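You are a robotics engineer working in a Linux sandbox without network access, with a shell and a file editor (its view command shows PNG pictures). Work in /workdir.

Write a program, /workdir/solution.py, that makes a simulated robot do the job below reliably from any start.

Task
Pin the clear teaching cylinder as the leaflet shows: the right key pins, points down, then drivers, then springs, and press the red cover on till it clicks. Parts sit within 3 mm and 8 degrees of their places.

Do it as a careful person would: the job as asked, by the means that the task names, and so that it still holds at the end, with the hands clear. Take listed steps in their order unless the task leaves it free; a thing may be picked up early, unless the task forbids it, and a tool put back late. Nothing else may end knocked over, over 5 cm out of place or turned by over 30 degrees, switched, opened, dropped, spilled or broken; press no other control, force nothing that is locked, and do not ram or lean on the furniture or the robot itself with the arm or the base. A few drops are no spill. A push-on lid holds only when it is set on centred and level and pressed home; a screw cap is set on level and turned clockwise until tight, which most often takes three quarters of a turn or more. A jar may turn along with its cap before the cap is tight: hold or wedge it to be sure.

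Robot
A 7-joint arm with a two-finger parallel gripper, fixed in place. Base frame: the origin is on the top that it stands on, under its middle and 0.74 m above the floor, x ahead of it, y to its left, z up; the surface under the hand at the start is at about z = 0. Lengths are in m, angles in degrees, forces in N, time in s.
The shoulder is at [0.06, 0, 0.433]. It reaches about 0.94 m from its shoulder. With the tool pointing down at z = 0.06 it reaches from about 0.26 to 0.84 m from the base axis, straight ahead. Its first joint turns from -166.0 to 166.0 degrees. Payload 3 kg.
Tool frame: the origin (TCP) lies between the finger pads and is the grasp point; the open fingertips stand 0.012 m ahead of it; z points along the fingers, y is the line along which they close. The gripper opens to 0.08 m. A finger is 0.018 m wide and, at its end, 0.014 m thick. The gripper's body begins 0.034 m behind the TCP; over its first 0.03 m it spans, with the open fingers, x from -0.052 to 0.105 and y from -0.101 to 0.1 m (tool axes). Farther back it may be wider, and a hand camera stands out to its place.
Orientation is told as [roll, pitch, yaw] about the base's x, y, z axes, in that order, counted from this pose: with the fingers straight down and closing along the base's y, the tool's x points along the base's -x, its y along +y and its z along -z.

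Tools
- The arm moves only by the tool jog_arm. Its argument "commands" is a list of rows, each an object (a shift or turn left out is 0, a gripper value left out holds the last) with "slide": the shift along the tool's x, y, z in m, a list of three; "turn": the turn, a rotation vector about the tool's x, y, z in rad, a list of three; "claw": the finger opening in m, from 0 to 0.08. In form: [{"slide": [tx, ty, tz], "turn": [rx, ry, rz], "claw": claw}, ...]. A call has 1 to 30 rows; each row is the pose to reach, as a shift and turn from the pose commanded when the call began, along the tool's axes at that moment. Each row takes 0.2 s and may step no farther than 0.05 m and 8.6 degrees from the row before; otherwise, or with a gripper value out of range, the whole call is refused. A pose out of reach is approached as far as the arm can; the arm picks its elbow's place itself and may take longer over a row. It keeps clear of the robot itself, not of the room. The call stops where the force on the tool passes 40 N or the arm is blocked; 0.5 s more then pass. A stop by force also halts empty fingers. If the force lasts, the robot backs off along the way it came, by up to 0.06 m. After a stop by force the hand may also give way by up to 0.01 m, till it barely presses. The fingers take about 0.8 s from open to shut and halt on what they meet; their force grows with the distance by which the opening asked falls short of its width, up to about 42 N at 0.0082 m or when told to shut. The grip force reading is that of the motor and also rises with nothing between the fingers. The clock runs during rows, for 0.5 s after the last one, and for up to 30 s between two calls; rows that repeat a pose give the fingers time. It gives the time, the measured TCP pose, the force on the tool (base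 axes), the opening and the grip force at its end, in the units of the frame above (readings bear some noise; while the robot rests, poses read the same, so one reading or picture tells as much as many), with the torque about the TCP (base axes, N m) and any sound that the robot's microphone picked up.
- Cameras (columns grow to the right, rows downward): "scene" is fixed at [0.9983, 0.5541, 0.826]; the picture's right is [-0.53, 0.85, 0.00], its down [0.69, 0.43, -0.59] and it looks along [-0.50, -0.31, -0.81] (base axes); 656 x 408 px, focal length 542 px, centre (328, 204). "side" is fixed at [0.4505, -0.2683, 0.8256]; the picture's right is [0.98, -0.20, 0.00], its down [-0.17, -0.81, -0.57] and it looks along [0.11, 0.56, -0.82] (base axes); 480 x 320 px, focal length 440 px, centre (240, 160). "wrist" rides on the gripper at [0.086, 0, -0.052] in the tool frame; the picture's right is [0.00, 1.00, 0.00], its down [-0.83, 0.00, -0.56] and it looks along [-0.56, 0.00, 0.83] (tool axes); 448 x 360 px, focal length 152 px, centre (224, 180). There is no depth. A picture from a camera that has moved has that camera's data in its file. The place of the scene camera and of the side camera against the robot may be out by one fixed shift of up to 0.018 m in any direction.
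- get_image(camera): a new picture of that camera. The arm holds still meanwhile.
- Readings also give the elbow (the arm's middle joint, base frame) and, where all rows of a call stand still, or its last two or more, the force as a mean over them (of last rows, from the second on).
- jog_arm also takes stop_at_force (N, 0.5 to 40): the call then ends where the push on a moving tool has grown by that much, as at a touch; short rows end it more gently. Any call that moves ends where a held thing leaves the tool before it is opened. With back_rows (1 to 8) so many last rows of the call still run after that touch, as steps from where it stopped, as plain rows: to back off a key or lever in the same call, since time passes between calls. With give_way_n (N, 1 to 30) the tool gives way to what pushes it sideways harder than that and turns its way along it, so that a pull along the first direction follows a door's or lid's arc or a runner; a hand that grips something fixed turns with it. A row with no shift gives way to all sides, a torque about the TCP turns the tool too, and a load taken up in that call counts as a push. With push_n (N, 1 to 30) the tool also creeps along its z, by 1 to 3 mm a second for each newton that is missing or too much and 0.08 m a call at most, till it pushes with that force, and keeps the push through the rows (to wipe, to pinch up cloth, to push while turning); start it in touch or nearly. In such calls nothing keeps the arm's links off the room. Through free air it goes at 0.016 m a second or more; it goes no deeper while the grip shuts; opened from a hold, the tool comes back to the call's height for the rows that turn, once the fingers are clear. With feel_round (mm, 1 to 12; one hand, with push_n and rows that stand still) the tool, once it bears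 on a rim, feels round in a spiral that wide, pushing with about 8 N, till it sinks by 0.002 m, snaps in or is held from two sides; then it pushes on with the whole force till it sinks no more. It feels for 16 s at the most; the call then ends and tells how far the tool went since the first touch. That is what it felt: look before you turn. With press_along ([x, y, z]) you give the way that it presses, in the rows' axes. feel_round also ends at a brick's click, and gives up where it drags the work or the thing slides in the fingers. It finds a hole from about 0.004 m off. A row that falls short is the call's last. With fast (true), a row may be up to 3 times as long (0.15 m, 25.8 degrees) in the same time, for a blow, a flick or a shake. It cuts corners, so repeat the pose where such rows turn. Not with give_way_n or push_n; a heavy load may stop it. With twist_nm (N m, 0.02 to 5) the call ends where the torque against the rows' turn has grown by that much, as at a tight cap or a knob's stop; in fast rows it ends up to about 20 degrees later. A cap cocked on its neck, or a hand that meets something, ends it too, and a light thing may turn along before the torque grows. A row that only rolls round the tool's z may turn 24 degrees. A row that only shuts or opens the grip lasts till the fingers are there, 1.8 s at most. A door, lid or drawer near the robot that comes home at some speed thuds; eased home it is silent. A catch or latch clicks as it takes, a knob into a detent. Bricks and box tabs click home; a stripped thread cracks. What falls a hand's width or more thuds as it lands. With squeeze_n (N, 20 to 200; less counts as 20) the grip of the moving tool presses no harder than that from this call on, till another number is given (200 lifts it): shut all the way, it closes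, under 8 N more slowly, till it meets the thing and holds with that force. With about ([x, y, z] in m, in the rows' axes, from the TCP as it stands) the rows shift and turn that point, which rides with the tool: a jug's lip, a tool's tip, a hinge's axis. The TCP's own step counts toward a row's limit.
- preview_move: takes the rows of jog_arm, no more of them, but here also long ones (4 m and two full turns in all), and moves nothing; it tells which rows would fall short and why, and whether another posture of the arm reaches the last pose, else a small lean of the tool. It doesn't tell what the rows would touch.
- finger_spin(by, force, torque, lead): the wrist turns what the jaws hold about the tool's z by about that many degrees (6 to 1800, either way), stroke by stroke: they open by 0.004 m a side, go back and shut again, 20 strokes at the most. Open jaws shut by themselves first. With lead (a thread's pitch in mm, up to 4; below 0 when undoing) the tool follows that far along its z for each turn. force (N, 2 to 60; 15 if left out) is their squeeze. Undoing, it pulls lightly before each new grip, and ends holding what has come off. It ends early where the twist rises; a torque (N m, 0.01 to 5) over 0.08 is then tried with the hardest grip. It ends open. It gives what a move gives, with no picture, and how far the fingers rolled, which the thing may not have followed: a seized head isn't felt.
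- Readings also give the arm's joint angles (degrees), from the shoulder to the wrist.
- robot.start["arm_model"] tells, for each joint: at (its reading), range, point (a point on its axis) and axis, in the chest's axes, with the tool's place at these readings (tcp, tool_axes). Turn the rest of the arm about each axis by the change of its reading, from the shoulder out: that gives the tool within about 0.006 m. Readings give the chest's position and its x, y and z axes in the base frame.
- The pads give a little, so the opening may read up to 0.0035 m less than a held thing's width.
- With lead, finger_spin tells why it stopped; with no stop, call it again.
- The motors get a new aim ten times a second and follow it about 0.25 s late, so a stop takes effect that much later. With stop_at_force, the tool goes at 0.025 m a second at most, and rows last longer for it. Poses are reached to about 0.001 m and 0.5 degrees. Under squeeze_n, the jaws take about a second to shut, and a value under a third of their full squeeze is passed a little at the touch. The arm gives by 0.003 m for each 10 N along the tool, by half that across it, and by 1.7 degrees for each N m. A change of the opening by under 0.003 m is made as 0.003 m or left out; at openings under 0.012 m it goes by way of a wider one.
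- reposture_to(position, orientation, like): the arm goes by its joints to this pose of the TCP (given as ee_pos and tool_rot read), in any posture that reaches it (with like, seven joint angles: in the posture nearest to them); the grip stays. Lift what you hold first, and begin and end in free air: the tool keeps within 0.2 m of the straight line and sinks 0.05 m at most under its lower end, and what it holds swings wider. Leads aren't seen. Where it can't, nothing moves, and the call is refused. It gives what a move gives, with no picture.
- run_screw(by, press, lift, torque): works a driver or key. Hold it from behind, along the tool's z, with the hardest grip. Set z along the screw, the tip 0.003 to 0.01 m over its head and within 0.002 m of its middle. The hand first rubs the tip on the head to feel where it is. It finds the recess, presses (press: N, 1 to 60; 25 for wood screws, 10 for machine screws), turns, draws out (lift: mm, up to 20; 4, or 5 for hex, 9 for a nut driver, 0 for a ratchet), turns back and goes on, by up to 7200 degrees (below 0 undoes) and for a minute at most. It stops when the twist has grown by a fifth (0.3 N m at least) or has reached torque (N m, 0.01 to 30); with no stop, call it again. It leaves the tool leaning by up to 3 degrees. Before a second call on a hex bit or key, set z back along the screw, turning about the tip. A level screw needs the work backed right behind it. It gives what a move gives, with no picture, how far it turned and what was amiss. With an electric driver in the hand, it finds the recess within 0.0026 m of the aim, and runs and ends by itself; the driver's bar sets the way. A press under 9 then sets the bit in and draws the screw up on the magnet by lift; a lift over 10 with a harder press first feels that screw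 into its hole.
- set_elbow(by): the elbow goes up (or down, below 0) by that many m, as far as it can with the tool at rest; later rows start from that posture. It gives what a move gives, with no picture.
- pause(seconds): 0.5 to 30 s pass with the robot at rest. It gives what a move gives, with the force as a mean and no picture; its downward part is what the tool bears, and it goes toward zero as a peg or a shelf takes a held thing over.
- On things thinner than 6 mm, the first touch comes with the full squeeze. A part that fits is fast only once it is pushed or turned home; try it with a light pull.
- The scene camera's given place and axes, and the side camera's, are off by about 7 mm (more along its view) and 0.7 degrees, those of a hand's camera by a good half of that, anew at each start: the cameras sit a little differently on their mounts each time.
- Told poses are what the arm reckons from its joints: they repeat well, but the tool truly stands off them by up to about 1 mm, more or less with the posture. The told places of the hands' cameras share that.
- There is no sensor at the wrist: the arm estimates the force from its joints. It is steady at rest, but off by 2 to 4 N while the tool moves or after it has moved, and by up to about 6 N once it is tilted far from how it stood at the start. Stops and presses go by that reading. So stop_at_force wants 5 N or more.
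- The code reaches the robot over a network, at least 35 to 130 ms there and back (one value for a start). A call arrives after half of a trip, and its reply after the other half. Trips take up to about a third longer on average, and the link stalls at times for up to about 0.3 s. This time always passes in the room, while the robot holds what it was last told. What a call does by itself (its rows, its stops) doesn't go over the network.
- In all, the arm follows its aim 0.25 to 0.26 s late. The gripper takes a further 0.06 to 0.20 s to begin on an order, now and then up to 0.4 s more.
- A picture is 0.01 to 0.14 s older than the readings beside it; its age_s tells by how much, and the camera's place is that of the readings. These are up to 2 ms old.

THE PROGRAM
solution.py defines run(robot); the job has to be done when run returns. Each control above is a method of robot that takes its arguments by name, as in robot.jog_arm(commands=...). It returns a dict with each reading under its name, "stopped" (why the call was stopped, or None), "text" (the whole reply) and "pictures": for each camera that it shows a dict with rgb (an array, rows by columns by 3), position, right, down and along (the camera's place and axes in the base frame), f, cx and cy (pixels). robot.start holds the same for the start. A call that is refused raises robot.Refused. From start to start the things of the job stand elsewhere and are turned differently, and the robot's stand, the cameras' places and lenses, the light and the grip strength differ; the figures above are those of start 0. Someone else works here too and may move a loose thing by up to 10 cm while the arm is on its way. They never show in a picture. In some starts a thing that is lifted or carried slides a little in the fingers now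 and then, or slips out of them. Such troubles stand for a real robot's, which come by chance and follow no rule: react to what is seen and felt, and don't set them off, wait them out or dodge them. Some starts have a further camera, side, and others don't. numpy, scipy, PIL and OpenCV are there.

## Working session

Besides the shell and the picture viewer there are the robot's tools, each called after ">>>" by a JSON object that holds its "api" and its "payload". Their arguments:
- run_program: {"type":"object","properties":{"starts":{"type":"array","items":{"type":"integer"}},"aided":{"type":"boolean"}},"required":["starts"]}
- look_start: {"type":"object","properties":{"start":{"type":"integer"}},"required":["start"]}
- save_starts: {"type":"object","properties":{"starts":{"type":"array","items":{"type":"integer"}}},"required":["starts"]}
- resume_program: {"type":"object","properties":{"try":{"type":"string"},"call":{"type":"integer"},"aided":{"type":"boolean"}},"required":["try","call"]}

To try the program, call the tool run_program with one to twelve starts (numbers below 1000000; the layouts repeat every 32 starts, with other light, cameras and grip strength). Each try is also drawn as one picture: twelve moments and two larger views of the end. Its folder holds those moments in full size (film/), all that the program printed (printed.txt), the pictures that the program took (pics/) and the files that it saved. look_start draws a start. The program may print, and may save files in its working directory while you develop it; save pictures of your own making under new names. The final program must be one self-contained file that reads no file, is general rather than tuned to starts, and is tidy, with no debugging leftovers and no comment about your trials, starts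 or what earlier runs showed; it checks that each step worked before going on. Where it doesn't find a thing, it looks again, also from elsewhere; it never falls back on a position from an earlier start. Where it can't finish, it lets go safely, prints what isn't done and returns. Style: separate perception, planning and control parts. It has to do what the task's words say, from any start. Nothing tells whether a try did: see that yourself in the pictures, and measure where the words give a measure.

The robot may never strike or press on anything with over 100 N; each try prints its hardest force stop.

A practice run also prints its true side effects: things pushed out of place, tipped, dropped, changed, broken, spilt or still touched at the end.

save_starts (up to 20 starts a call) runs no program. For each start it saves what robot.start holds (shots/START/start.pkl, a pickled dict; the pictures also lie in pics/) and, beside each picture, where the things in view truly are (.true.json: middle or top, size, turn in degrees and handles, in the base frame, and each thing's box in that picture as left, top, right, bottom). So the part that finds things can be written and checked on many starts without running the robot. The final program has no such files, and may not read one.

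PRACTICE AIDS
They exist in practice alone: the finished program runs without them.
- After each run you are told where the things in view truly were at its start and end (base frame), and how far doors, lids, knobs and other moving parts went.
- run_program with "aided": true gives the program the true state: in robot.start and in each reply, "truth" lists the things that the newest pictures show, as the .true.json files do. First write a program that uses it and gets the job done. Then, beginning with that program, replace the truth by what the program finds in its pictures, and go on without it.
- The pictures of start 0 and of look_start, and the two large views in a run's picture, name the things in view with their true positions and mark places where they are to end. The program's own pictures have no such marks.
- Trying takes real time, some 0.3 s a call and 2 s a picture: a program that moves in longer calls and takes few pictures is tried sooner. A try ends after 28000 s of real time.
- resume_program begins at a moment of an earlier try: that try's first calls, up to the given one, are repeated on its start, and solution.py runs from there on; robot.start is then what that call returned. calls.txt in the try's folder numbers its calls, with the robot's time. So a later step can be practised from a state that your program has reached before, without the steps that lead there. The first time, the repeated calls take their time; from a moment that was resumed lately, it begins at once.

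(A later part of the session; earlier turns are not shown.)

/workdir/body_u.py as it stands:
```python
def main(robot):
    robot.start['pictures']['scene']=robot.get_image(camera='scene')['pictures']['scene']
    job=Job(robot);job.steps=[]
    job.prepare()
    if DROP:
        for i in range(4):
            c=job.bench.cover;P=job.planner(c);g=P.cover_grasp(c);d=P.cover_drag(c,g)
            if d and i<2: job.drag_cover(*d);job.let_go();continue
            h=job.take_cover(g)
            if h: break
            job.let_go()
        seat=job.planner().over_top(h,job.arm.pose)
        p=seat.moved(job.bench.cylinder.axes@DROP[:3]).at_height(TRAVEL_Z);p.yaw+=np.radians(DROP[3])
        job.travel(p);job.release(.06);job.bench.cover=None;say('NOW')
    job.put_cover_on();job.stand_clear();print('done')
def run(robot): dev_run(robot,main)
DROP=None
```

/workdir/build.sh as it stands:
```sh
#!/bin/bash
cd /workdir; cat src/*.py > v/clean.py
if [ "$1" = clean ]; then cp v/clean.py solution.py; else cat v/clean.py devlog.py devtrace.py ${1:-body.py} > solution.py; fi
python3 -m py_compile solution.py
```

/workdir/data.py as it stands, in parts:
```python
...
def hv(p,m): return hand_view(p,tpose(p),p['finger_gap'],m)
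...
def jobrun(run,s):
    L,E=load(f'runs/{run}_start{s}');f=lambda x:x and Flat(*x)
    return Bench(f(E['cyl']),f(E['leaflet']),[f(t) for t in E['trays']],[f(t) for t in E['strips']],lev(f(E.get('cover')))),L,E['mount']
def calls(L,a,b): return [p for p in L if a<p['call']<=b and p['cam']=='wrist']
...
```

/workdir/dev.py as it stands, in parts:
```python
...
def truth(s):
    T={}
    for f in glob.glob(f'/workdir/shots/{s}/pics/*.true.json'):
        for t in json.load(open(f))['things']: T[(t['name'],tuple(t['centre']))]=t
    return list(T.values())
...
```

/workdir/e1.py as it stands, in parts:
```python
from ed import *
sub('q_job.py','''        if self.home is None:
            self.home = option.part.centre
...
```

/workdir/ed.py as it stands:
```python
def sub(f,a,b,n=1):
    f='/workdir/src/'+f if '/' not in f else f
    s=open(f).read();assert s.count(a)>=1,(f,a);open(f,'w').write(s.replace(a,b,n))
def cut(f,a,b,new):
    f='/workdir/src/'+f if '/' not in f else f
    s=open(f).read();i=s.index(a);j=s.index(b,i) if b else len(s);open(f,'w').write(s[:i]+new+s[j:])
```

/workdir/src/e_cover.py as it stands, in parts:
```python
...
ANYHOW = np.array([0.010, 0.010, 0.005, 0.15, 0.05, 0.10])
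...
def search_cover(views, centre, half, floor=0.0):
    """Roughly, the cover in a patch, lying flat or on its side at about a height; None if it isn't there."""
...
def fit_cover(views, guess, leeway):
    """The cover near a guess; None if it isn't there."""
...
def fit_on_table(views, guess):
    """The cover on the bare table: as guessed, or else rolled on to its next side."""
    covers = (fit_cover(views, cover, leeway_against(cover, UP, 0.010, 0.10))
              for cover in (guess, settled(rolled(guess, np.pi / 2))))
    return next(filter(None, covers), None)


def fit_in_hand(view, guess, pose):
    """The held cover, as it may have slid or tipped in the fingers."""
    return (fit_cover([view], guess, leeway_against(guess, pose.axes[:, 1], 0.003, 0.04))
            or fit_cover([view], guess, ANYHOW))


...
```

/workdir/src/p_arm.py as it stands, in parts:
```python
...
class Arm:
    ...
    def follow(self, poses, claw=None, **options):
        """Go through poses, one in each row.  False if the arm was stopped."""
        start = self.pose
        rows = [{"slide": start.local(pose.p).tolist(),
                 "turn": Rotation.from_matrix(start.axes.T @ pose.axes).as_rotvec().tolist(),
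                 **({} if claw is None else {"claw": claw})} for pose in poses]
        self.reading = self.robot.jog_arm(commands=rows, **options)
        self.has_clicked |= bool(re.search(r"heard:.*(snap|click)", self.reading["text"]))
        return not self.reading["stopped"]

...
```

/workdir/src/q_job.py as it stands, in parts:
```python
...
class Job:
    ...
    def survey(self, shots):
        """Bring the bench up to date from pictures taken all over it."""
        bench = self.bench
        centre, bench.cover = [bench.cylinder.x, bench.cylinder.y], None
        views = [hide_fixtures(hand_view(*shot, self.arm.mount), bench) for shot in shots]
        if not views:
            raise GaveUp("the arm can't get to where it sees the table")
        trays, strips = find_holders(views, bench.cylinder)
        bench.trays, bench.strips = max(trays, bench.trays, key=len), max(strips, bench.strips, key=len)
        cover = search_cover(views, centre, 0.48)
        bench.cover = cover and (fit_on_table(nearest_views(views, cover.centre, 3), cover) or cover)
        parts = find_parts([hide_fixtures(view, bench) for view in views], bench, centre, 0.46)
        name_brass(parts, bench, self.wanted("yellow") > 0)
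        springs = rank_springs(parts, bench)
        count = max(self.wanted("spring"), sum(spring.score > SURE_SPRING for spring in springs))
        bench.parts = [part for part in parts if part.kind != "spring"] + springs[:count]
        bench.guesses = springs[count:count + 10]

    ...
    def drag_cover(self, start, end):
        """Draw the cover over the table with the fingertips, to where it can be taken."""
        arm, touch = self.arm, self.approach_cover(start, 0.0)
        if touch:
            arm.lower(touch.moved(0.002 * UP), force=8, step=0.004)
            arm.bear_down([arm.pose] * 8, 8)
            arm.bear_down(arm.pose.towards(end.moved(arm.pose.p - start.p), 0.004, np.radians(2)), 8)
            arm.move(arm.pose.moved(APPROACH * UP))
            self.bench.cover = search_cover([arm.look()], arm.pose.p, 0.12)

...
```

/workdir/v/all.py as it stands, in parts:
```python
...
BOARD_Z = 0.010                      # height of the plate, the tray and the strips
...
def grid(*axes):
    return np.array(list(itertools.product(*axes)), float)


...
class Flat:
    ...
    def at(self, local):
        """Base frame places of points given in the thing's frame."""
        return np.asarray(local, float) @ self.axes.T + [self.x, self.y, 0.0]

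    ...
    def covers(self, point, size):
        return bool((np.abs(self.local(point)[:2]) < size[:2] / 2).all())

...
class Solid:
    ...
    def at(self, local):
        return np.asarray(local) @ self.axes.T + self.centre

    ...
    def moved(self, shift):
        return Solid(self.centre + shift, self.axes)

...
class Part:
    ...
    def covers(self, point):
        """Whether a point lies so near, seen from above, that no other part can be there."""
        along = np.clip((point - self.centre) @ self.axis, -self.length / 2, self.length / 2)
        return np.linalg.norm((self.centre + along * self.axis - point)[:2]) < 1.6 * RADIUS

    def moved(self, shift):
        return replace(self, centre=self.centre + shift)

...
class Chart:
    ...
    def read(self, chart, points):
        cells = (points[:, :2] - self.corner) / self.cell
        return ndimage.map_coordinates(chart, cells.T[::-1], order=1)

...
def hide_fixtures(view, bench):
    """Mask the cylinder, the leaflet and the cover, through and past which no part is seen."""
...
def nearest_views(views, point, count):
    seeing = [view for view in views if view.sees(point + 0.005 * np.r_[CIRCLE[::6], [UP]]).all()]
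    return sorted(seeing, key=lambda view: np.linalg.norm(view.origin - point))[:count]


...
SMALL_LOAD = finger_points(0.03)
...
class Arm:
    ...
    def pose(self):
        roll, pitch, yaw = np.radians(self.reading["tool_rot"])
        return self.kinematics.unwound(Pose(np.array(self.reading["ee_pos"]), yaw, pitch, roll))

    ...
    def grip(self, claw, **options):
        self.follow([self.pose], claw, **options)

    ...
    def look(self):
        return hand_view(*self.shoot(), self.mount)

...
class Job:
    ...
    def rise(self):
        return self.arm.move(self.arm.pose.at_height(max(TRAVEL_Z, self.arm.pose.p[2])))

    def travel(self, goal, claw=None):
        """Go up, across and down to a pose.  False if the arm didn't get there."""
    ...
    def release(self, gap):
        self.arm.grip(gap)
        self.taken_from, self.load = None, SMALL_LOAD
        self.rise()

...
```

```bash
cd /workdir && grep -v "move #\|travel #\|let_go\|check_cyl" runs/038_start34/out.txt | cut -c1-230 | tail -n 90
```

```text
  circle_cylinder #3-15 F(145.8 511.1 -90.0) [] -> [4]
 find_cylinder #1-15 -> [4]
 tour #15-44 -> [10]
 survey #44-44 [14] -> None F(166.5 513.3 90.6) S(191.8 603.8 8.0|0.0 0.0 0.0) 1 2 orange(275.3 436.3 13.5 0.50) pink(325.7 545.6 22.5 0.32) green_-30^37(-165.6 981.2 18.8 0.23)
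prepare #1-44 -> None
   approach_cover #44-47 P(230.8 603.8 18.9|0 30 0) 0.0480 -> None S(192.8 604.5 20.3|-1.7 -0.1 -1.0) true [0.192, 0.604, 0.016] yaw 179.0 tilt 147 z [0.0, 0.031]
  take_cover #44-47 opt[None P(230.8 603.8 18.9|0 30 0) g48] -> None
 move_cover #44-48 -> None
   approach_cover #48-56 P(230.5 603.8 30.8|179 -20 0) 0.0484 -> None S(192.5 604.8 16.2|-30.1 -0.1 -1.1) true [0.192, 0.604, 0.016] yaw 179.0 tilt 147 z [0.0, 0.031]
  take_cover #48-56 opt[None P(230.5 603.8 30.8|179 -20 0) g48] -> None
 move_cover #48-57 -> None
   approach_cover #57-64 P(228.9 604.1 25.7|-1 10 0) 0.0516 -> None S(192.7 604.9 16.2|148.0 -0.0 -0.9) true [0.192, 0.604, 0.016] yaw 179.0 tilt 147 z [0.0, 0.031]
  take_cover #57-64 opt[None P(228.9 604.1 25.7|-1 10 0) g52] -> None
 move_cover #57-65 -> None
   approach_cover #65-68 P(229.0 604.3 25.6|-1 10 0) 0.0515 -> P(229.2 604.4 25.6|-1 10 0) S(192.8 605.0 16.2|148.2 0.0 -0.9) true [0.192, 0.604, 0.016] yaw 179.0 tilt 147 z [0.0, 0.031]
  take_cover #65-71 opt[None P(229.0 604.3 25.6|-1 10 0) g51] -> S(34.5 -0.4 15.3|-0.0 9.9 180.0)
   see_held_cover #77-77 -> S(34.3 -0.4 15.6|-31.8 9.9 179.6)  on cyl S(239.7 -29.3 42.4|148.3 0.1 88.7) S(193.3 753.4 42.4|148.3 0.1 179.3) true [0.193, 0.752, 0.042] yaw -1.0 tilt 148 z [0.026, 0.058]
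   lower #78-79 P(157.4 753.8 16.2|179 10 0) -> False P(157.9 754.1 25.7|179 10 -0) [-0.3, 0.3, 0.1] 
  set_cover_down #71-81 S(34.5 -0.4 15.3|-0.0 9.9 180.0) S(194.0 753.6 8.0|-180.0 0.0 179.1) -> None
 move_cover #65-82 -> None
   approach_cover #82-91 P(144.5 754.4 16.5|-1 -22 0) 0.0480 -> P(146.1 751.2 17.1|1 -22 0) S(195.6 751.6 8.6|180.0 0.1 -179.4) true [0.193, 0.751, 0.008] yaw 0.0 tilt 180 z [0.0, 0.016]
  take_cover #82-94 opt[None P(144.5 754.4 16.5|-1 -22 0) g48] -> S(-42.7 0.2 27.2|0.0 21.9 -0.0)
   see_held_cover #100-100 -> S(-42.0 0.0 31.9|-0.0 25.6 -0.1)  on cyl S(210.3 -35.7 99.5|-0.8 -86.2 89.3) S(200.0 724.0 99.5|-0.8 -86.2 179.9) true [0.194, 0.724, 0.101] yaw 10.0 tilt 90 z [0.036, 0.167]
  set_cover_down #94-104 S(-42.7 0.2 27.2|0.0 21.9 -0.0) S(194.3 723.6 65.5|179.1 -90.0 0.0) -> None
 move_cover #82-105 -> None
   approach_cover #105-111 P(203.1 723.5 115.0|179 -45 0) 0.0480 -> None None true [0.263, 0.721, 0.008] yaw 179.0 tilt 180 z [0.0, 0.016]
  take_cover #105-111 opt[None P(203.1 723.5 115.0|179 -45 0) g48] -> None
 move_cover #105-112 -> None
  tour #116-140 -> [9]
  survey #140-140 [9] -> None F(166.5 513.3 90.6) S(267.2 693.2 16.5|-90.0 0.0 -3.7) 1 2 orange_-94^51(275.0 437.7 15.3 0.46) red(205.0 734.4 11.0 0.28) red(323.9 731.7 11.0 0.33) pink(324.9 546.7 22.5 0.32) red_-13(226.6 736.3 7.
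 find_cover #112-140 -> None S(267.2 693.2 16.5|-90.0 0.0 -3.7) true [0.263, 0.721, 0.008] yaw 179.0 tilt 180 z [0.0, 0.016]
   approach_cover #140-143 P(316.6 690.0 33.9|-4 30 0) 0.0310 -> None None true [0.263, 0.721, 0.008] yaw 179.0 tilt 180 z [0.0, 0.016]
  take_cover #140-143 opt[None P(316.6 690.0 33.9|-4 30 0) g31] -> None
 move_cover #140-144 -> None
  tour #148-175 -> [10]
  survey #175-175 [10] -> None F(166.5 513.3 90.6) S(262.9 722.1 9.0|0.1 -0.1 -1.4) 1 2 orange(274.6 435.9 13.5 0.48) pink(325.3 544.4 22.5 0.26)
 find_cover #144-175 -> None S(262.9 722.1 9.0|0.1 -0.1 -1.4) true [0.263, 0.721, 0.008] yaw 179.0 tilt 180 z [0.0, 0.016]
   approach_cover #175-181 P(264.8 728.6 30.4|74 -10 0) 0.0000 -> None S(263.7 721.6 8.8|-179.8 0.0 -1.4) true [0.263, 0.721, 0.008] yaw 179.0 tilt 180 z [0.0, 0.016]
  drag_cover #175-181 P(264.8 728.6 30.4|74 -10 0) P(222.0 742.7 29.2|74 -1 0) -> None S(263.7 721.6 8.8|-179.8 0.0 -1.4) true [0.263, 0.721, 0.008] yaw 179.0 tilt 180 z [0.0, 0.016]
 move_cover #175-182 -> None
   approach_cover #182-185 P(265.6 728.1 30.2|74 -10 0) 0.0000 -> P(265.9 728.1 30.2|74 -10 0) S(264.1 721.6 8.8|-179.8 0.1 -1.3) true [0.263, 0.721, 0.008] yaw 179.0 tilt 180 z [0.0, 0.016]
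   bear_down #186-187 -> True P(265.8 729.5 28.3|74 -11 0) [-1.3, -0.2, 6.5] None
   bear_down #187-188 -> True P(224.0 745.5 28.7|74 -1 -0) [1.6, -1.8, 9.7] None
  drag_cover #182-190 P(265.6 728.1 30.2|74 -10 0) P(222.8 742.3 28.9|74 -1 0) -> None S(221.7 734.2 8.0|0.0 0.0 -1.8) true [0.22, 0.733, 0.008] yaw 178.0 tilt 180 z [0.0, 0.016]
 move_cover #182-191 -> None
   approach_cover #191-196 P(221.7 734.2 16.0|178 0 0) 0.0480 -> None S(220.4 733.4 8.6|180.0 -0.3 -1.6) true [0.22, 0.733, 0.008] yaw 178.0 tilt 180 z [0.0, 0.016]
  take_cover #191-196 opt[None P(221.7 734.2 16.0|178 0 0) g48] -> None
 move_cover #191-197 -> None
   approach_cover #197-200 P(220.4 733.4 16.6|178 0 0) 0.0480 -> P(220.7 733.4 16.9|179 0 0) S(220.7 733.4 8.9|180.0 -0.3 -1.5) true [0.22, 0.733, 0.008] yaw 178.0 tilt 180 z [0.0, 0.016]
  take_cover #197-203 opt[None P(220.4 733.4 16.6|178 0 0) g48] -> S(-0.1 0.0 7.7|0.0 0.2 -0.0)
   see_held_cover #206-206 -> S(-0.3 -0.1 8.3|-0.0 0.4 -0.1)  on cyl S(240.0 -59.5 43.4|179.9 -0.1 -91.7) S(223.5 753.9 43.4|179.9 -0.1 -1.1) true [0.223, 0.753, 0.043] yaw 179.0 tilt 179 z [0.034, 0.052]
  set_cover_down #203-210 S(-0.1 0.0 7.7|0.0 0.2 -0.0) S(224.0 753.9 8.0|-180.0 -0.0 -1.6) -> None
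 move_cover #197-211 -> None
   approach_cover #211-218 P(174.5 755.3 16.5|-2 -22 0) 0.0480 -> P(177.3 755.9 17.1|-1 -22 0) S(226.8 754.6 8.6|180.0 -0.1 -1.5)
   lift #220-221 -> False
  take_cover #211-221 opt[None P(174.5 755.3 16.5|-2 -22 0) g48] -> None
 move_cover #211-224 -> None
  tour #229-258 -> [10]
  survey #258-258 [10] -> None F(166.5 513.3 90.6) S(223.2 756.4 8.8|-0.2 -0.0 -1.7) 1 2 orange(274.6 436.8 13.5 0.51) pink(323.8 544.0 22.5 0.28)
 find_cover #224-258 -> None S(223.2 756.4 8.8|-0.2 -0.0 -1.7)
   approach_cover #258-265 P(223.2 756.4 16.8|178 0 0) 0.0481 -> None S(223.3 756.5 8.9|179.8 -0.2 -1.6)
  take_cover #258-265 opt[None P(223.2 756.4 16.8|178 0 0) g48] -> None
 move_cover #258-266 -> None
   approach_cover #266-273 P(173.8 757.9 17.3|-2 -22 0) 0.0480 -> P(175.2 757.7 16.7|-1 -22 0) S(224.6 756.4 8.4|-179.7 0.5 -1.5)
  take_cover #266-276 opt[None P(173.8 757.9 17.3|-2 -22 0) g48] -> S(-42.3 -0.0 26.1|0.0 -22.4 180.0)
   see_held_cover #282-282 -> S(-42.8 -0.1 28.6|-0.0 -23.7 -180.0)  on cyl S(209.4 -32.5 99.1|4.6 89.0 -87.2) S(196.8 723.1 99.1|4.6 89.0 3.4) true [0.196, 0.723, 0.101] yaw -172.0 tilt 89 z [0.035, 0.166]
  set_cover_down #276-286 S(-42.3 -0.0 26.1|0.0 -22.4 180.0) S(194.3 723.6 65.5|1.6 90.0 0.0) -> None
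 move_cover #266-287 -> None
   approach_cover #287-294 P(203.1 723.4 115.0|178 -45 0) 0.0480 -> P(203.1 723.4 115.8|178 -45 0) S(194.2 723.8 66.3|30.0 89.2 28.0) true [0.194, 0.723, 0.065] yaw -90.0 tilt 90 z [0.0, 0.131]
  take_cover #287-297 opt[None P(203.1 723.4 115.0|178 -45 0) g48] -> S(29.1 0.1 42.3|180.0 -44.5 -0.0)
   see_held_cover #303-303 -> S(29.3 0.1 42.6|179.9 -45.4 0.1)  on cyl S(270.6 29.7 42.9|-0.1 0.8 -47.0) S(134.0 783.6 42.9|-0.1 0.8 43.6) true [0.133, 0.782, 0.042] yaw -137.0 tilt 0 z [0.033, 0.051]
   lower #304-305 P(96.7 748.1 16.1|223 45 -0) -> False P(97.3 747.8 18.2|223 45 0) [-2.3, -1.0, 1.5] 
  set_cover_down #297-307 S(29.1 0.1 42.3|180.0 -44.5 -0.0) S(133.7 783.0 8.0|0.0 0.0 43.4) -> None
 move_cover #287-308 -> None
   approach_cover #308-315 P(132.7 782.0 17.4|43 -10 0) 0.0480 -> P(133.8 781.4 18.1|43 -10 0) S(134.8 782.4 8.7|-0.0 0.2 43.3) true [0.134, 0.781, 0.008] yaw -137.0 tilt 0 z [0.0, 0.016]
  take_cover #308-318 opt[None P(132.7 782.0 17.4|43 -10 0) g48] -> S(0.8 0.4 10.1|-180.0 -10.3 -180.0)
   see_held_cover #321-321 -> S(0.8 -0.1 10.4|-180.0 -10.3 179.9)  on cyl S(0.5 -55.2 168.4|-0.2 -0.2 0.0) S(221.7 514.4 168.4|-0.2 -0.2 90.6) true [0.221, 0.513, 0.168] yaw -89.0 tilt 0 z [0.16, 0.177]
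   lower #323-324 P(167.0 511.9 139.3|90 -10 -0) -> False P(166.9 512.1 145.2|91 -11 -0) [-0.1, 0.4, -0.1] 
   see_held_cover #325-325 -> S(0.6 -0.8 8.9|179.2 -8.6 -179.4)  on cyl S(0.2 -0.6 136.4|-1.0 -2.3 -0.6) S(167.7 513.2 136.4|-1.0 -2.3 89.9) true [0.167, 0.512, 0.135] yaw -89.0 tilt 1 z [0.126, 0.144]
   bear_down #325-326 -> False P(167.0 512.1 140.0|91 -10 -0) [0.5, 1.5, 0.4] it sank and bears again, or is held from two sides
   see_held_cover #327-327 -> S(0.8 -0.1 10.4|-179.8 -10.4 179.9)  on cyl S(0.2 -0.1 129.6|-0.2 -0.1 0.1) S(167.2 513.2 129.6|-0.2 -0.1 90.7) true [0.166, 0.512, 0.129] yaw -89.0 tilt 0 z [0.121, 0.138]
  seat_cover #318-329 S(0.8 0.4 10.1|-180.0 -10.3 -180.0) -> None
 move_cover #308-330 -> None
 find_cover #330-332 -> None S(166.6 512.8 129.9|-0.2 0.5 90.4) true [0.166, 0.512, 0.129] yaw -90.0 tilt 0 z [0.121, 0.137]
  lower #334-335 P(166.6 512.9 133.9|91 0 0) -> False P(166.4 512.7 149.6|91 0 0) [0.8, -0.3, -2.2] 
 press_cover #332-336 -> None
 find_cover #336-339 -> None S(167.1 513.0 128.9|-0.2 0.6 90.4) true [0.166, 0.512, 0.128] yaw -90.0 tilt 0 z [0.12, 0.136]
put_cover_on #44-339 -> None
stand_clear #339-341 -> None
```

```bash
cd /workdir && sed -i 's/^DROP=.*/DROP=[0.0,-0.058,0,5]/' body_u.py && ./build.sh body_u.py
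```

```text
(no output)
```

>>> {"api": "resume_program", "payload": {"try": "037_start42", "call": 323, "aided": true}}

```text
start 42: the program ran to its end; ended at 800 s after 142 calls; force stops 2, the hardest at 40 N; side effects: none; picture: runs/039_start42/film.png
truly, at the start (base frame, m): green key pin middle [0.572, 0.249, 0.018], turned 41.0 degrees; brass driver pin middle [0.369, 0.057, 0.015], turned 48.0 degrees; pin spring middle [0.765, 0.284, 0.012], turned 122.0 degrees; red key pin middle [0.505, 0.192, 0.015], turned 41.0 degrees; brass driver pin middle [0.338, 0.085, 0.015], turned 48.0 degrees; pin spring middle [0.577, 0.345, 0.016], turned 46.0 degrees; purple key pin middle [0.629, 0.156, 0.017], turned 178.0 degrees; brass driver pin middle [0.307, 0.113, 0.015], turned 48.0 degrees; pin spring middle [0.547, 0.375, 0.016], turned 46.0 degrees; yellow key pin middle [0.539, 0.221, 0.017], turned 41.0 degrees; brass driver pin middle [0.276, 0.141, 0.015], turned 48.0 degrees; pin spring middle [0.517, 0.404, 0.016], turned 46.0 degrees; blue key pin middle [0.538, 0.055, 0.016], turned 83.0 degrees; brass driver pin middle [0.375, 0.139, 0.011], turned 96.0 degrees; pin spring middle [0.48, 0.487, 0.007], turned -167.0 degrees; red spring cover middle [0.694, 0.354, 0.008], turned 151.0 degrees
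truly, at the end (base frame, m): green key pin middle [0.414, 0.251, 0.067], turned 50.0 degrees; brass driver pin middle [0.414, 0.251, 0.092], turned 146.0 degrees; red key pin middle [0.429, 0.266, 0.07], turned 40.0 degrees; brass driver pin middle [0.444, 0.281, 0.092], turned 146.0 degrees; purple key pin middle [0.444, 0.281, 0.064], turned -93.0 degrees; brass driver pin middle [0.473, 0.31, 0.092], turned 144.0 degrees; yellow key pin middle [0.459, 0.296, 0.069], turned 37.0 degrees; brass driver pin middle [0.459, 0.297, 0.092], turned 12.0 degrees; blue key pin middle [0.473, 0.311, 0.066], turned -179.0 degrees; brass driver pin middle [0.429, 0.266, 0.092], turned 166.0 degrees; red spring cover middle [0.444, 0.281, 0.128], turned -134.0 degrees; teaching cylinder middle [0.429, 0.266, 0.064], turned 45.0 degrees; orange key pin middle [0.472, 0.163, 0.014], turned 41.0 degrees; numbered pin rack middle [0.541, 0.184, 0.006], turned 41.0 degrees; pink key pin middle [0.588, 0.197, 0.023], turned 41.0 degrees; spring rack middle [0.547, 0.374, 0.006], turned 46.0 degrees
done
```

```bash
cd /workdir && grep -v "move #\|travel #\|let_go\|check_cyl\|move_cover\|take_cover.*None$\|tour #" runs/039_start42/out.txt | cut -c1-210 | sed -n '/NOW/,$p' | head -n 60
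```

```text
NOW
  survey #80-80 [9] -> None F(443.6 280.9 45.4) S(513.3 242.4 8.0|0.0 0.0 35.6) 1 2 orange(473.5 163.9 13.5 0.50) pink(590.6 198.3 22.5 0.40) red_34(540.6 292.5 7.0 0.22)
 find_cover #55-80 -> None S(513.3 242.4 8.0|0.0 0.0 35.6) true [0.513, 0.245, 0.019] yaw -144.0 tilt 2 z [0.01, 0.027]
  survey #111-111 [10] -> None F(443.6 280.9 45.4) S(512.4 244.8 18.0|0.2 0.2 35.9) 1 2 orange(473.0 163.0 13.5 0.53) pink(588.9 194.9 22.5 0.28)
 find_cover #81-111 -> None S(512.4 244.8 18.0|0.2 0.2 35.9) true [0.513, 0.245, 0.019] yaw -144.0 tilt 2 z [0.01, 0.027]
   approach_cover #111-114 P(544.0 267.7 28.8|36 30 0) 0.0400 -> P(544.2 267.5 29.5|36 30 0) S(512.6 244.7 18.7|-1.5 0.0 35.8) true [0.513, 0.245, 0.019] yaw -144.0 tilt 2 z [0.01, 0.027]
  take_cover #111-117 opt[None P(544.0 267.7 28.8|36 30 0) g40] -> S(28.3 0.4 29.0|180.0 29.9 180.0)
   see_held_cover #119-119 -> S(28.4 0.2 29.1|-180.0 30.0 -179.9)  on cyl S(0.0 -54.2 168.4|-0.1 -0.1 -0.1) S(482.2 242.9 168.4|-0.1 -0.1 45.3) true [0.482, 0.242, 0.169] yaw -135.0 tilt 2 z [0.16, 0.177]
   lower #121-122 P(471.3 309.0 140.0|45 30 0) -> False P(472.2 309.4 147.5|45 30 0) [0.7, 0.0, 1.9] 
   see_held_cover #123-123 -> S(28.3 0.1 29.1|-180.0 30.0 -179.8)  on cyl S(1.0 -0.3 136.7|-0.1 0.3 -0.2) S(444.6 281.7 136.7|-0.1 0.3 45.2) true [0.445, 0.281, 0.137] yaw -135.0 tilt 2 z [0.128, 0.145]
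   bear_down #123-124 -> False P(471.1 309.7 140.1|46 31 1) [1.0, -0.6, 4.7] it sank and bears again, or is held from two sides
   see_held_cover #125-125 -> S(28.6 0.0 28.7|180.0 29.3 -179.9)  on cyl S(0.2 0.4 130.2|0.7 1.7 0.4) S(443.6 281.7 130.2|0.7 1.7 45.7) true [0.444, 0.281, 0.13] yaw -134.0 tilt 2 z [0.121, 0.14]
  seat_cover #117-127 S(28.3 0.4 29.0|180.0 29.9 180.0) -> None
 find_cover #128-131 -> None S(443.4 281.2 129.7|0.1 0.4 45.8) true [0.444, 0.281, 0.129] yaw -134.0 tilt 0 z [0.121, 0.137]
  lower #133-134 P(443.5 281.3 133.7|45 0 0) -> False P(443.6 281.5 149.9|45 0 0) [-0.3, 0.5, 0.2] 
  lower #135-136 P(443.5 281.3 133.7|45 0 0) -> False P(443.6 280.7 148.6|45 0 -0) [0.3, -0.1, 0.1] 
 press_cover #131-137 -> None
 find_cover #137-140 -> None S(443.5 281.2 128.5|0.1 0.3 45.6) true [0.444, 0.281, 0.128] yaw -134.0 tilt 0 z [0.12, 0.136]
put_cover_on #55-140 -> None
stand_clear #140-142 -> None
```

```bash
cd /workdir && python3 - <<'E'
from ed import *
sub('e_cover.py','''def fit_in_hand(''','''def locate_cover(views, bench, centre, half):
    """The cover in a patch, on the table or on a board; None if it isn't there."""
    cover = search_cover(views, centre, half)
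    if cover is None:
        return None
    spine = cover.at(grid(np.linspace(-0.055, 0.055, 5), [0], [0]))
    if any(place.covers(point, size) for point in spine for place, size in bench.boards):
        cover = search_cover(views, cover.centre, 0.1, BOARD_Z) or cover
    views = nearest_views(views, cover.centre, 3)
    return fit_on_table(views, cover) or fit_cover(views, cover, ANYHOW) or cover


def fit_in_hand(''')
sub('q_job.py','''        cover = search_cover(views, centre, 0.48)
        bench.cover = cover and (fit_on_table(nearest_views(views, cover.centre, 3), cover) or cover)
''','''        bench.cover = locate_cover(views, bench, centre, 0.48)
''')
sub('q_job.py','self.bench.cover = search_cover([arm.look()], arm.pose.p, 0.12)','self.bench.cover = locate_cover([arm.look()], self.bench, arm.pose.p, 0.12)')
E
./build.sh body.py
cat > t101.py <<'E'
from data import *
def S_(c): return c and '%s %s'%((c.centre*1e3).round(1),Rotation.from_matrix(c.axes).as_euler('xyz',degrees=True).round(1))
for run,s,a,b in (('037',34,467,496),('037',34,505,531),('039',42,58,80),('039',42,85,111),('038',34,116,140),('038',34,148,175),('038',34,229,258)):
    B,L,m=jobrun(run,s);B.cover=None
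    V=[hide_fixtures(hv(p,m),B) for p in calls(L,a,b)]
    print(run,s,len(V),S_(locate_cover(V,B,[B.cylinder.x,B.cylinder.y],.48)))
for s in (33,35,41,47,49,51):
    B,L,m=jobrun('036',s);B.cover=None
    V=[hide_fixtures(hv(p,m),B) for p in [p for p in L if p['cam']=='wrist'][:15]]
    print(s,S_(locate_cover(V,B,[B.cylinder.x,B.cylinder.y],.48)),[(t['centre'],t['yaw']) for t in truth(s%32 if s%32 in C else s) if 'cover' in t['name']] if (s%32 in C) else '')
E
python3 t101.py 2>&1 | grep -v Warn; cat src/d_fix.py
```

```text
037 34 10 [194.4 604.7  13.4] [-22.5   0.4  -0.9]
037 34 10 [192.1 603.7   8. ] [ 0.  0. -0.]
039 42 9 [512.5 244.3  19.5] [-1.9  0.1 35.8]
039 42 10 [512.4 244.8  18. ] [ 0.2  0.2 35.9]
038 34 9 [267.2 693.2  16.5] [-90.    0.   -3.7]
038 34 10 [262.9 722.1   9. ] [ 0.1 -0.1 -1.4]
038 34 10 [223.2 756.4   8.8] [-0.2 -0.  -1.7]
33 [ 848.1 -269.5    8.3] [  0.1  -0.3 158.6] [([0.847, -0.27, 0.008], 158.0)]
35 [708.6 441.7   7.6] [ -0.1  -0.1 143.8] 
41 [ 847.5 -232.6    8. ] [ 0.   0.  30.3] 
47 [ 776.4 -198.     8.4] [ 0.3  0.3 36.8] [([0.776, -0.199, 0.008], 37.0)]
49 [ 42.  408.3   3.9] [10.3  0.2 78.1] [([0.043, 0.407, 0.008], -102.0)]
51 [660.6 502.    7.6] [-0.   0.3 20.1] 
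# ---- The leaflet, the tray and the strips -------------------------------------

def on_leaflet(flat_points):
    """From (across, up from the middle) on the sheet to the leaflet's frame."""
    rise = flat_points[:, 1] + LEAFLET_SIZE[1] / 2
    return np.stack([flat_points[:, 0], rise * np.sin(LEAFLET_LEAN), rise * np.cos(LEAFLET_LEAN)], 1)


def find_leaflet(views, centre):
    """The place of the leaflet's lower edge: a pale sheet that faces the work."""
    rim, normals = rectangle_rim(LEAFLET_SIZE, 0.02, 0.02)
    papers = [cv2.morphologyEx(v.rgb[..., :2].mean(2), cv2.MORPH_CLOSE, np.ones((3, 3))) for v in views]

    def scores(places, band):
        cos, sin = np.cos(places[:, 2:]), np.sin(places[:, 2:])
        ends = []
        for local in (on_leaflet(rim - band * normals), on_leaflet(rim + band * normals)):
            ends.append(np.stack([places[:, :1] + cos * local[:, 0] - sin * local[:, 1],
                                  places[:, 1:2] + sin * local[:, 0] + cos * local[:, 1],
                                  local[:, 2] + 0 * cos], -1))
        total = 0.0
        for view, paper in zip(views, papers):
            inside, outside = (view.sample(paper, end) for end in ends)
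            contrast = np.clip((inside - outside) / (inside + 1) / 0.2, -1, 1)
            total = total + (contrast * view.sees(ends[0]) * view.sees(ends[1])).mean(1)
        return total

    steps = np.arange(-0.42, 0.421, 0.02)
    places = grid(steps, steps, np.radians(np.arange(0, 360, 6.0)))
    away = np.sum(places[:, :2] * np.c_[-np.sin(places[:, 2]), np.cos(places[:, 2])], 1)
    places = places[(away > 0.07) & (np.hypot(places[:, 0], places[:, 1]) < 0.42)] + [*centre[:2], 0]
    for band, keep in ((0.02, 12), (0.01, 4), (0.005, 1)):
        score = np.concatenate([scores(chunk, band) for chunk in np.array_split(places, len(places) // 5000 + 1)])
        best = places[np.argsort(-score)[:keep]]
        near = np.linspace(-band, band, 7)
        places = (best[:, None] + grid(near, near, near * 4)).reshape(-1, 3)
    return Flat(*best[0])


def leaflet_corners(place, margin=0.0):
    """The sheet's corners, with a margin on all sides but the lower."""
    signs = np.array([(-1, -1), (1, -1), (1, 1), (-1, 1)])
    return place.at(on_leaflet(signs * (LEAFLET_SIZE / 2 + margin) + [0, margin]))


def mosaic(views, chart, z):
    """The views' weighted median on a level plane, in which all that stands on it fades."""
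    points = chart.points(z)
    colours = np.array([view.sample(view.rgb, points) for view in views])
    weights = np.array([view.sees(points) * unit(points - view.origin)[..., 2] ** 4 for view in views])
    order = np.argsort(colours.mean(3), 0)
    shares = np.cumsum(np.take_along_axis(weights, order, 0), 0)
    middle = np.take_along_axis(order, (shares < shares[-1] / 2).sum(0)[None], 0)
    seen = shares[-1] > 1e-3
    return np.take_along_axis(colours, middle[..., None], 0)[0] * seen[..., None], seen


def find_boards(chart, contrast, size, count):
    """(score, place) of the rectangles in which a chart is higher than on each of their sides."""
    rim, normals = rectangle_rim(size, 0.004, 0.006)
    sides = [(normals == normal).all(1) for normal in np.unique(normals, axis=0)]
    smooth = blur(contrast, 0.7)

    def score_at(yaw):
        steps = [chart.mean_over(smooth, (rim - 0.004 * normals)[side], yaw)
                 - chart.mean_over(smooth, (rim + 0.004 * normals)[side], yaw) for side in sides]
        return np.prod(np.maximum(steps, 0), 0) ** 0.25

    def blurriness(x):
        inside, outside = (chart.read(smooth, Flat(x[0], x[1], 10 * x[2]).at(rim + band * normals))
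                           for band in (-0.002, 0.002))
        return -np.mean(inside - outside)

    boards = []
    for score, place in chart.best_places(score_at, np.radians(np.arange(0, 180, 3.0)), count, 0.07):
        start = np.array([place.x, place.y, place.yaw / 10])
        x = minimize(blurriness, start, method="Nelder-Mead",
                     options={"initial_simplex": start + 0.002 * np.eye(4, 3), "xatol": 1e-4}).x
        boards.append((score, Flat(x[0], x[1], 10 * x[2])))
    return boards


def find_holders(views, cylinder):
    """The places of the dark tray and of the pale strips, as far as they are seen."""
    chart = Chart([cylinder.x, cylinder.y], 0.42, 0.003)
    rgb, seen = mosaic(views, chart, BOARD_Z)
    grey = rgb.mean(2) + 5
    tone = np.log(grey / np.median(grey[seen])) * seen
    off_plate = (np.abs(cylinder.local(chart.points(0))[..., :2] - [PLATE_X, 0]) > PLATE_SIZE / 2).any(2)
    trays = find_boards(chart, np.clip(-tone / 0.3, -1, 1) * off_plate, TRAY_SIZE, 1)
    strips = find_boards(chart, np.clip(tone / 0.4, -1, 1), STRIP_SIZE, 2)
    return [place for score, place in trays if score > 0.3], [place for score, place in strips if score > 0.3]
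```

```bash
cd /workdir && python3 - <<'E'
from ed import *
sub('e_cover.py','''    views = nearest_views(views, cover.centre, 3)
    return fit_on_table(views, cover) or fit_cover(views, cover, ANYHOW) or cover
''','''    return fit_on_table(nearest_views(views, cover.centre, 3), cover) or cover
''')
E
sed -i 's/^DROP=.*/DROP=[-0.01,-0.054,0,-4]/; s/p.yaw+=np.radians(DROP\[3\])/p.yaw+=np.radians(DROP[3]);p=p.at_height(.075) if LOW else p/' body_u.py; echo "LOW=False" >> body_u.py
python3 - <<'E'
s=open('/workdir/body_u.py').read()
s=s.replace("job.travel(p);job.release(.06)","job.travel(p);job.arm.grip(.045);job.rise();job.taken_from=None;job.load=SMALL_LOAD")
open('/workdir/body_u.py','w').write(s)
E
./build.sh body_u.py
```

```text
(no output)
```

>>> {"api": "resume_program", "payload": {"try": "037_start46", "call": 320, "aided": true}}

```text
start 46: the program ran to its end; ended at 729 s after 101 calls; force stops 0; side effects: pin cover is still touched; picture: runs/040_start46/film.png
truly, at the start (base frame, m): green key pin middle [0.566, 0.269, 0.018], turned 47.0 degrees; brass driver pin middle [0.424, 0.046, 0.015], turned 44.0 degrees; pin spring middle [0.725, 0.237, 0.012], turned -34.0 degrees; red key pin middle [0.507, 0.204, 0.015], turned 47.0 degrees; brass driver pin middle [0.395, 0.077, 0.015], turned 44.0 degrees; pin spring middle [0.685, 0.305, 0.012], turned -168.0 degrees; purple key pin middle [0.607, 0.126, 0.017], turned 116.0 degrees; brass driver pin middle [0.366, 0.107, 0.015], turned 44.0 degrees; pin spring middle [0.598, 0.343, 0.016], turned 45.0 degrees; yellow key pin middle [0.537, 0.237, 0.017], turned 47.0 degrees; brass driver pin middle [0.337, 0.137, 0.015], turned 44.0 degrees; pin spring middle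 [0.568, 0.373, 0.016], turned 45.0 degrees; blue key pin middle [0.549, 0.082, 0.016], turned 50.0 degrees; brass driver pin middle [0.242, 0.241, 0.011], turned -15.0 degrees; pin spring middle [0.507, 0.441, 0.007], turned -149.0 degrees; red spring cover middle [0.707, 0.368, 0.008], turned 123.0 degrees
truly, at the end (base frame, m): green key pin middle [0.416, 0.254, 0.067], turned 54.0 degrees; brass driver pin middle [0.475, 0.313, 0.092], turned 150.0 degrees; pin spring middle [0.431, 0.268, 0.115], turned 56.0 degrees; red key pin middle [0.431, 0.268, 0.07], turned 46.0 degrees; brass driver pin middle [0.431, 0.268, 0.092], turned 133.0 degrees; pin spring middle [0.475, 0.313, 0.115], turned -78.0 degrees; purple key pin middle [0.446, 0.283, 0.064], turned -129.0 degrees; brass driver pin middle [0.46, 0.298, 0.092], turned 127.0 degrees; pin spring middle [0.445, 0.283, 0.115], turned 117.0 degrees; yellow key pin middle [0.46, 0.298, 0.069], turned 57.0 degrees; brass driver pin middle [0.446, 0.283, 0.092], turned 141.0 degrees; pin spring middle [0.46, 0.298, 0.115], turned -30.0 degrees; blue key pin middle [0.476, 0.312, 0.066], turned 147.0 degrees; brass driver pin middle [0.416, 0.253, 0.092], turned 54.0 degrees; pin spring middle [0.415, 0.254, 0.115], turned -151.0 degrees; red spring cover middle [0.488, 0.225, 0.015], turned 45.0 degrees
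@ -UP).tolist(), **options)
           ~~~~~~~~~~~^^^^^^^^^^^^^^^^^^^^^^^^^^^^^^^^^^^^^^^^^^^^^^^^^^^^^^^^^^^^^^^^^^^^^^^^^^^^^^
  File "solution.py", line 1726, in follow
    self.reading = self.robot.jog_arm(commands=rows, **options)
                   ~~~~~~~~~~~~~~~~~~^^^^^^^^^^^^^^^^^^^^^^^^^^
  File "solution.py", line 2289, in call
    r=f(**kw)
           ~~~~~~~~~~~~^^
Refused: the rows must be a list of 1 to 30 entries
```

```bash
cd /workdir && grep -v "move #\|travel #\|let_go\|check_cyl\|move_cover\|take_cover.*None$\|tour #" runs/040_start46/out.txt | cut -c1-210 | sed -n '/NOW/,$p' | head -n 50
```

```text
NOW
  survey #82-82 [9] -> None F(445.9 283.6 45.1) S(487.6 222.6 18.0|0.0 0.0 46.6) 1 2 orange(478.3 174.6 13.5 0.58) pink(589.6 219.4 22.5 0.32)
 find_cover #56-82 -> None S(487.6 222.6 18.0|0.0 0.0 46.6) true [0.487, 0.225, 0.016] yaw 46.0 tilt 27 z [0.0, 0.031]
   approach_cover #82-94 P(494.0 216.9 41.0|103 -35 0) 0.0000 -> None S(486.4 225.6 16.7|-21.4 -1.1 45.6) true [0.487, 0.225, 0.016] yaw 46.0 tilt 27 z [0.0, 0.031]
  drag_cover #82-94 P(494.0 216.9 41.0|103 -35 0) P(604.8 289.7 38.5|103 -4 0) -> None S(486.4 225.6 16.7|-21.4 -1.1 45.6) true [0.487, 0.225, 0.016] yaw 46.0 tilt 27 z [0.0, 0.031]
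   approach_cover #95-98 P(489.5 223.5 38.7|128 -16 0) 0.0000 -> P(489.8 223.7 36.9|128 -16 0) S(486.6 225.8 14.9|-26.3 -1.2 45.6) true [0.487, 0.225, 0.016] yaw 46.0 tilt 27 z [0.0, 0.031]
   lower #98-99 P(489.8 223.7 38.9|128 -16 0) -> False P(489.3 223.1 43.8|128 -16 -0) [-0.6, -0.6, 2.4] 
   bear_down #99-100 -> True P(490.4 223.5 43.0|128 -16 -1) [-0.5, 0.4, 5.8] None
Traceback (most recent call last):
  File "solution.py", line 2363, in dev_run
    try: main(spy)
         ~~~~^^^^^
  File "solution.py", line 2380, in main
    job.put_cover_on();job.stand_clear();print('done')
    ~~~~~~~~~~~~~~~~^^
  File "solution.py", line 2327, in g
    try: r=f(self,*a,**k)
           ~^^^^^^^^^^^^^
  File "solution.py", line 2246, in put_cover_on
  File "solution.py", line 2327, in g
    try: r=f(self,*a,**k)
           ~^^^^^^^^^^^^^
  File "solution.py", line 2327, in g
    try: r=f(self,*a,**k)
           ~^^^^^^^^^^^^^
  File "solution.py", line 2139, in drag_cover
    arm.bear_down(arm.pose.towards(end.moved(arm.pose.p - start.p), 0.004, np.radians(2)), 8)
    ~~~~~~~~~~~~~^^^^^^^^^^^^^^^^^^^^^^^^^^^^^^^^^^^^^^^^^^^^^^^^^^^^^^^^^^^^^^^^^^^^^^^^^^^^
  File "solution.py", line 2327, in g
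    try: r=f(self,*a,**k)
           ~^^^^^^^^^^^^^
  File "solution.py", line 1780, in bear_down
    return self.follow(poses, push_n=push, press_along=(self.pose.axes.T @ -UP).tolist(), **options)
           ~~~~~~~~~~~^^^^^^^^^^^^^^^^^^^^^^^^^^^^^^^^^^^^^^^^^^^^^^^^^^^^^^^^^^^^^^^^^^^^^^^^^^^^^^
  File "solution.py", line 1726, in follow
    self.reading = self.robot.jog_arm(commands=rows, **options)
                   ~~~~~~~~~~~~~~~~~~^^^^^^^^^^^^^^^^^^^^^^^^^^
  File "solution.py", line 2289, in call
    r=f(**kw)
Refused: the rows must be a list of 1 to 30 entries
```

```bash
cd /workdir && python3 - <<'E'
from ed import *
sub('q_job.py','end.moved(arm.pose.p - start.p), 0.004, np.radians(2))','end.moved(arm.pose.p - start.p), 0.005, np.radians(2))')
sub('p_arm.py','''        self.reading = self.robot.jog_arm(commands=rows, **options)
''','''        try:
            self.reading = self.robot.jog_arm(commands=rows, **options)
        except self.robot.Refused:
            return False
''')
sub('p_arm.py','False if the arm was stopped."""','False if the arm was stopped or would not go."""')
E
sed -i 's/^DROP=.*/DROP=None/' body_u.py; ./build.sh body_u.py; cat devlog.py | head -n 40
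```

```text
# ---- dev only ----
import pickle,re
LOG=[]
class Spy:
    def __init__(s,r):
        s._r=r; s.start=r.start; s.Refused=r.Refused; s.last=r.start; s.truth=r.start.get('truth'); s.tag=''; s.n=0
        s.f=open('spy.txt','w'); s.hard=''
    def __getattr__(s,n):
        f=getattr(s._r,n)
        def call(**kw):
            s.n+=1
            r=f(**kw)
            if r.get('truth') is not None: s.truth=r['truth']
            if n=='get_image':
                p=dict(r['pictures'][kw['camera']]); p.update(cam=kw['camera'],truth=r.get('truth'),tag=s.tag,call=s.n,**{k:s.last.get(k) for k in('ee_pos','tool_rot','finger_gap','time','joint angles')})
                LOG.append(p); print(s.n,'img',len(LOG)-1,s.tag,file=s.f,flush=True)
            elif 'ee_pos' in r:
                s.last=r
                x=[l for l in r['text'].split('\n') if not re.match('time|ee_pos|tool_rot|force|ft_t|finger_gap|gripper_f|joint|elbow|chest|mean f|hardest|stops so',l)]
                h=' '.join(l for l in r['text'].split('\n') if re.match('hardest|stops so',l))
                if h!=s.hard: x.append('HARD '+h); s.hard=h
                print(s.n,n[:3],s.tag,r['time'],r['ee_pos'],r['tool_rot'],r['force'],r['finger_gap'],r['joint angles'],{k:v for k,v in kw.items() if k not in('commands','press_along')} or '',*[l[:90] for l in x],file=s.f,flush=True)
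            return r
        return call
def save_log(extra=None):
    for p in LOG:
        if not isinstance(p['rgb'],bytes): p['rgb']=cv2.imencode('.png',p['rgb'])[1].tobytes()
    pickle.dump((LOG,extra),open('log.pkl','wb'))
```

>>> {"api": "resume_program", "payload": {"try": "040_start46", "call": 376, "aided": true}}

```text
start 46: the program ran to its end; ended at 1252 s after 309 calls; force stops 0; side effects: none; picture: runs/041_start46/film.png
truly, at the start (base frame, m): green key pin middle [0.566, 0.269, 0.018], turned 47.0 degrees; brass driver pin middle [0.424, 0.046, 0.015], turned 44.0 degrees; pin spring middle [0.725, 0.237, 0.012], turned -34.0 degrees; red key pin middle [0.507, 0.204, 0.015], turned 47.0 degrees; brass driver pin middle [0.395, 0.077, 0.015], turned 44.0 degrees; pin spring middle [0.685, 0.305, 0.012], turned -168.0 degrees; purple key pin middle [0.607, 0.126, 0.017], turned 116.0 degrees; brass driver pin middle [0.366, 0.107, 0.015], turned 44.0 degrees; pin spring middle [0.598, 0.343, 0.016], turned 45.0 degrees; yellow key pin middle [0.537, 0.237, 0.017], turned 47.0 degrees; brass driver pin middle [0.337, 0.137, 0.015], turned 44.0 degrees; pin spring middle [0.568, 0.373, 0.016], turned 45.0 degrees; blue key pin middle [0.549, 0.082, 0.016], turned 50.0 degrees; brass driver pin middle [0.242, 0.241, 0.011], turned -15.0 degrees; pin spring middle [0.507, 0.441, 0.007], turned -149.0 degrees; red spring cover middle [0.707, 0.368, 0.008], turned 123.0 degrees
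truly, at the end (base frame, m): green key pin middle [0.416, 0.254, 0.067], turned 54.0 degrees; brass driver pin middle [0.475, 0.313, 0.092], turned 150.0 degrees; red key pin middle [0.431, 0.268, 0.07], turned 46.0 degrees; brass driver pin middle [0.431, 0.268, 0.092], turned 133.0 degrees; purple key pin middle [0.446, 0.283, 0.064], turned -129.0 degrees; brass driver pin middle [0.46, 0.298, 0.092], turned 127.0 degrees; yellow key pin middle [0.46, 0.298, 0.069], turned 57.0 degrees; brass driver pin middle [0.446, 0.282, 0.092], turned 141.0 degrees; blue key pin middle [0.476, 0.312, 0.066], turned 147.0 degrees; brass driver pin middle [0.416, 0.253, 0.092], turned 54.0 degrees; red spring cover middle [0.446, 0.283, 0.128], turned 45.0 degrees; teaching cylinder middle [0.431, 0.268, 0.064], turned 45.0 degrees; orange key pin middle [0.484, 0.171, 0.014], turned 44.0 degrees; numbered pin rack middle [0.552, 0.196, 0.006], turned 44.0 degrees; pink key pin middle [0.598, 0.212, 0.023], turned 45.0 degrees; driver rack middle [0.366, 0.107, 0.006], turned 44.0 degrees
done
```

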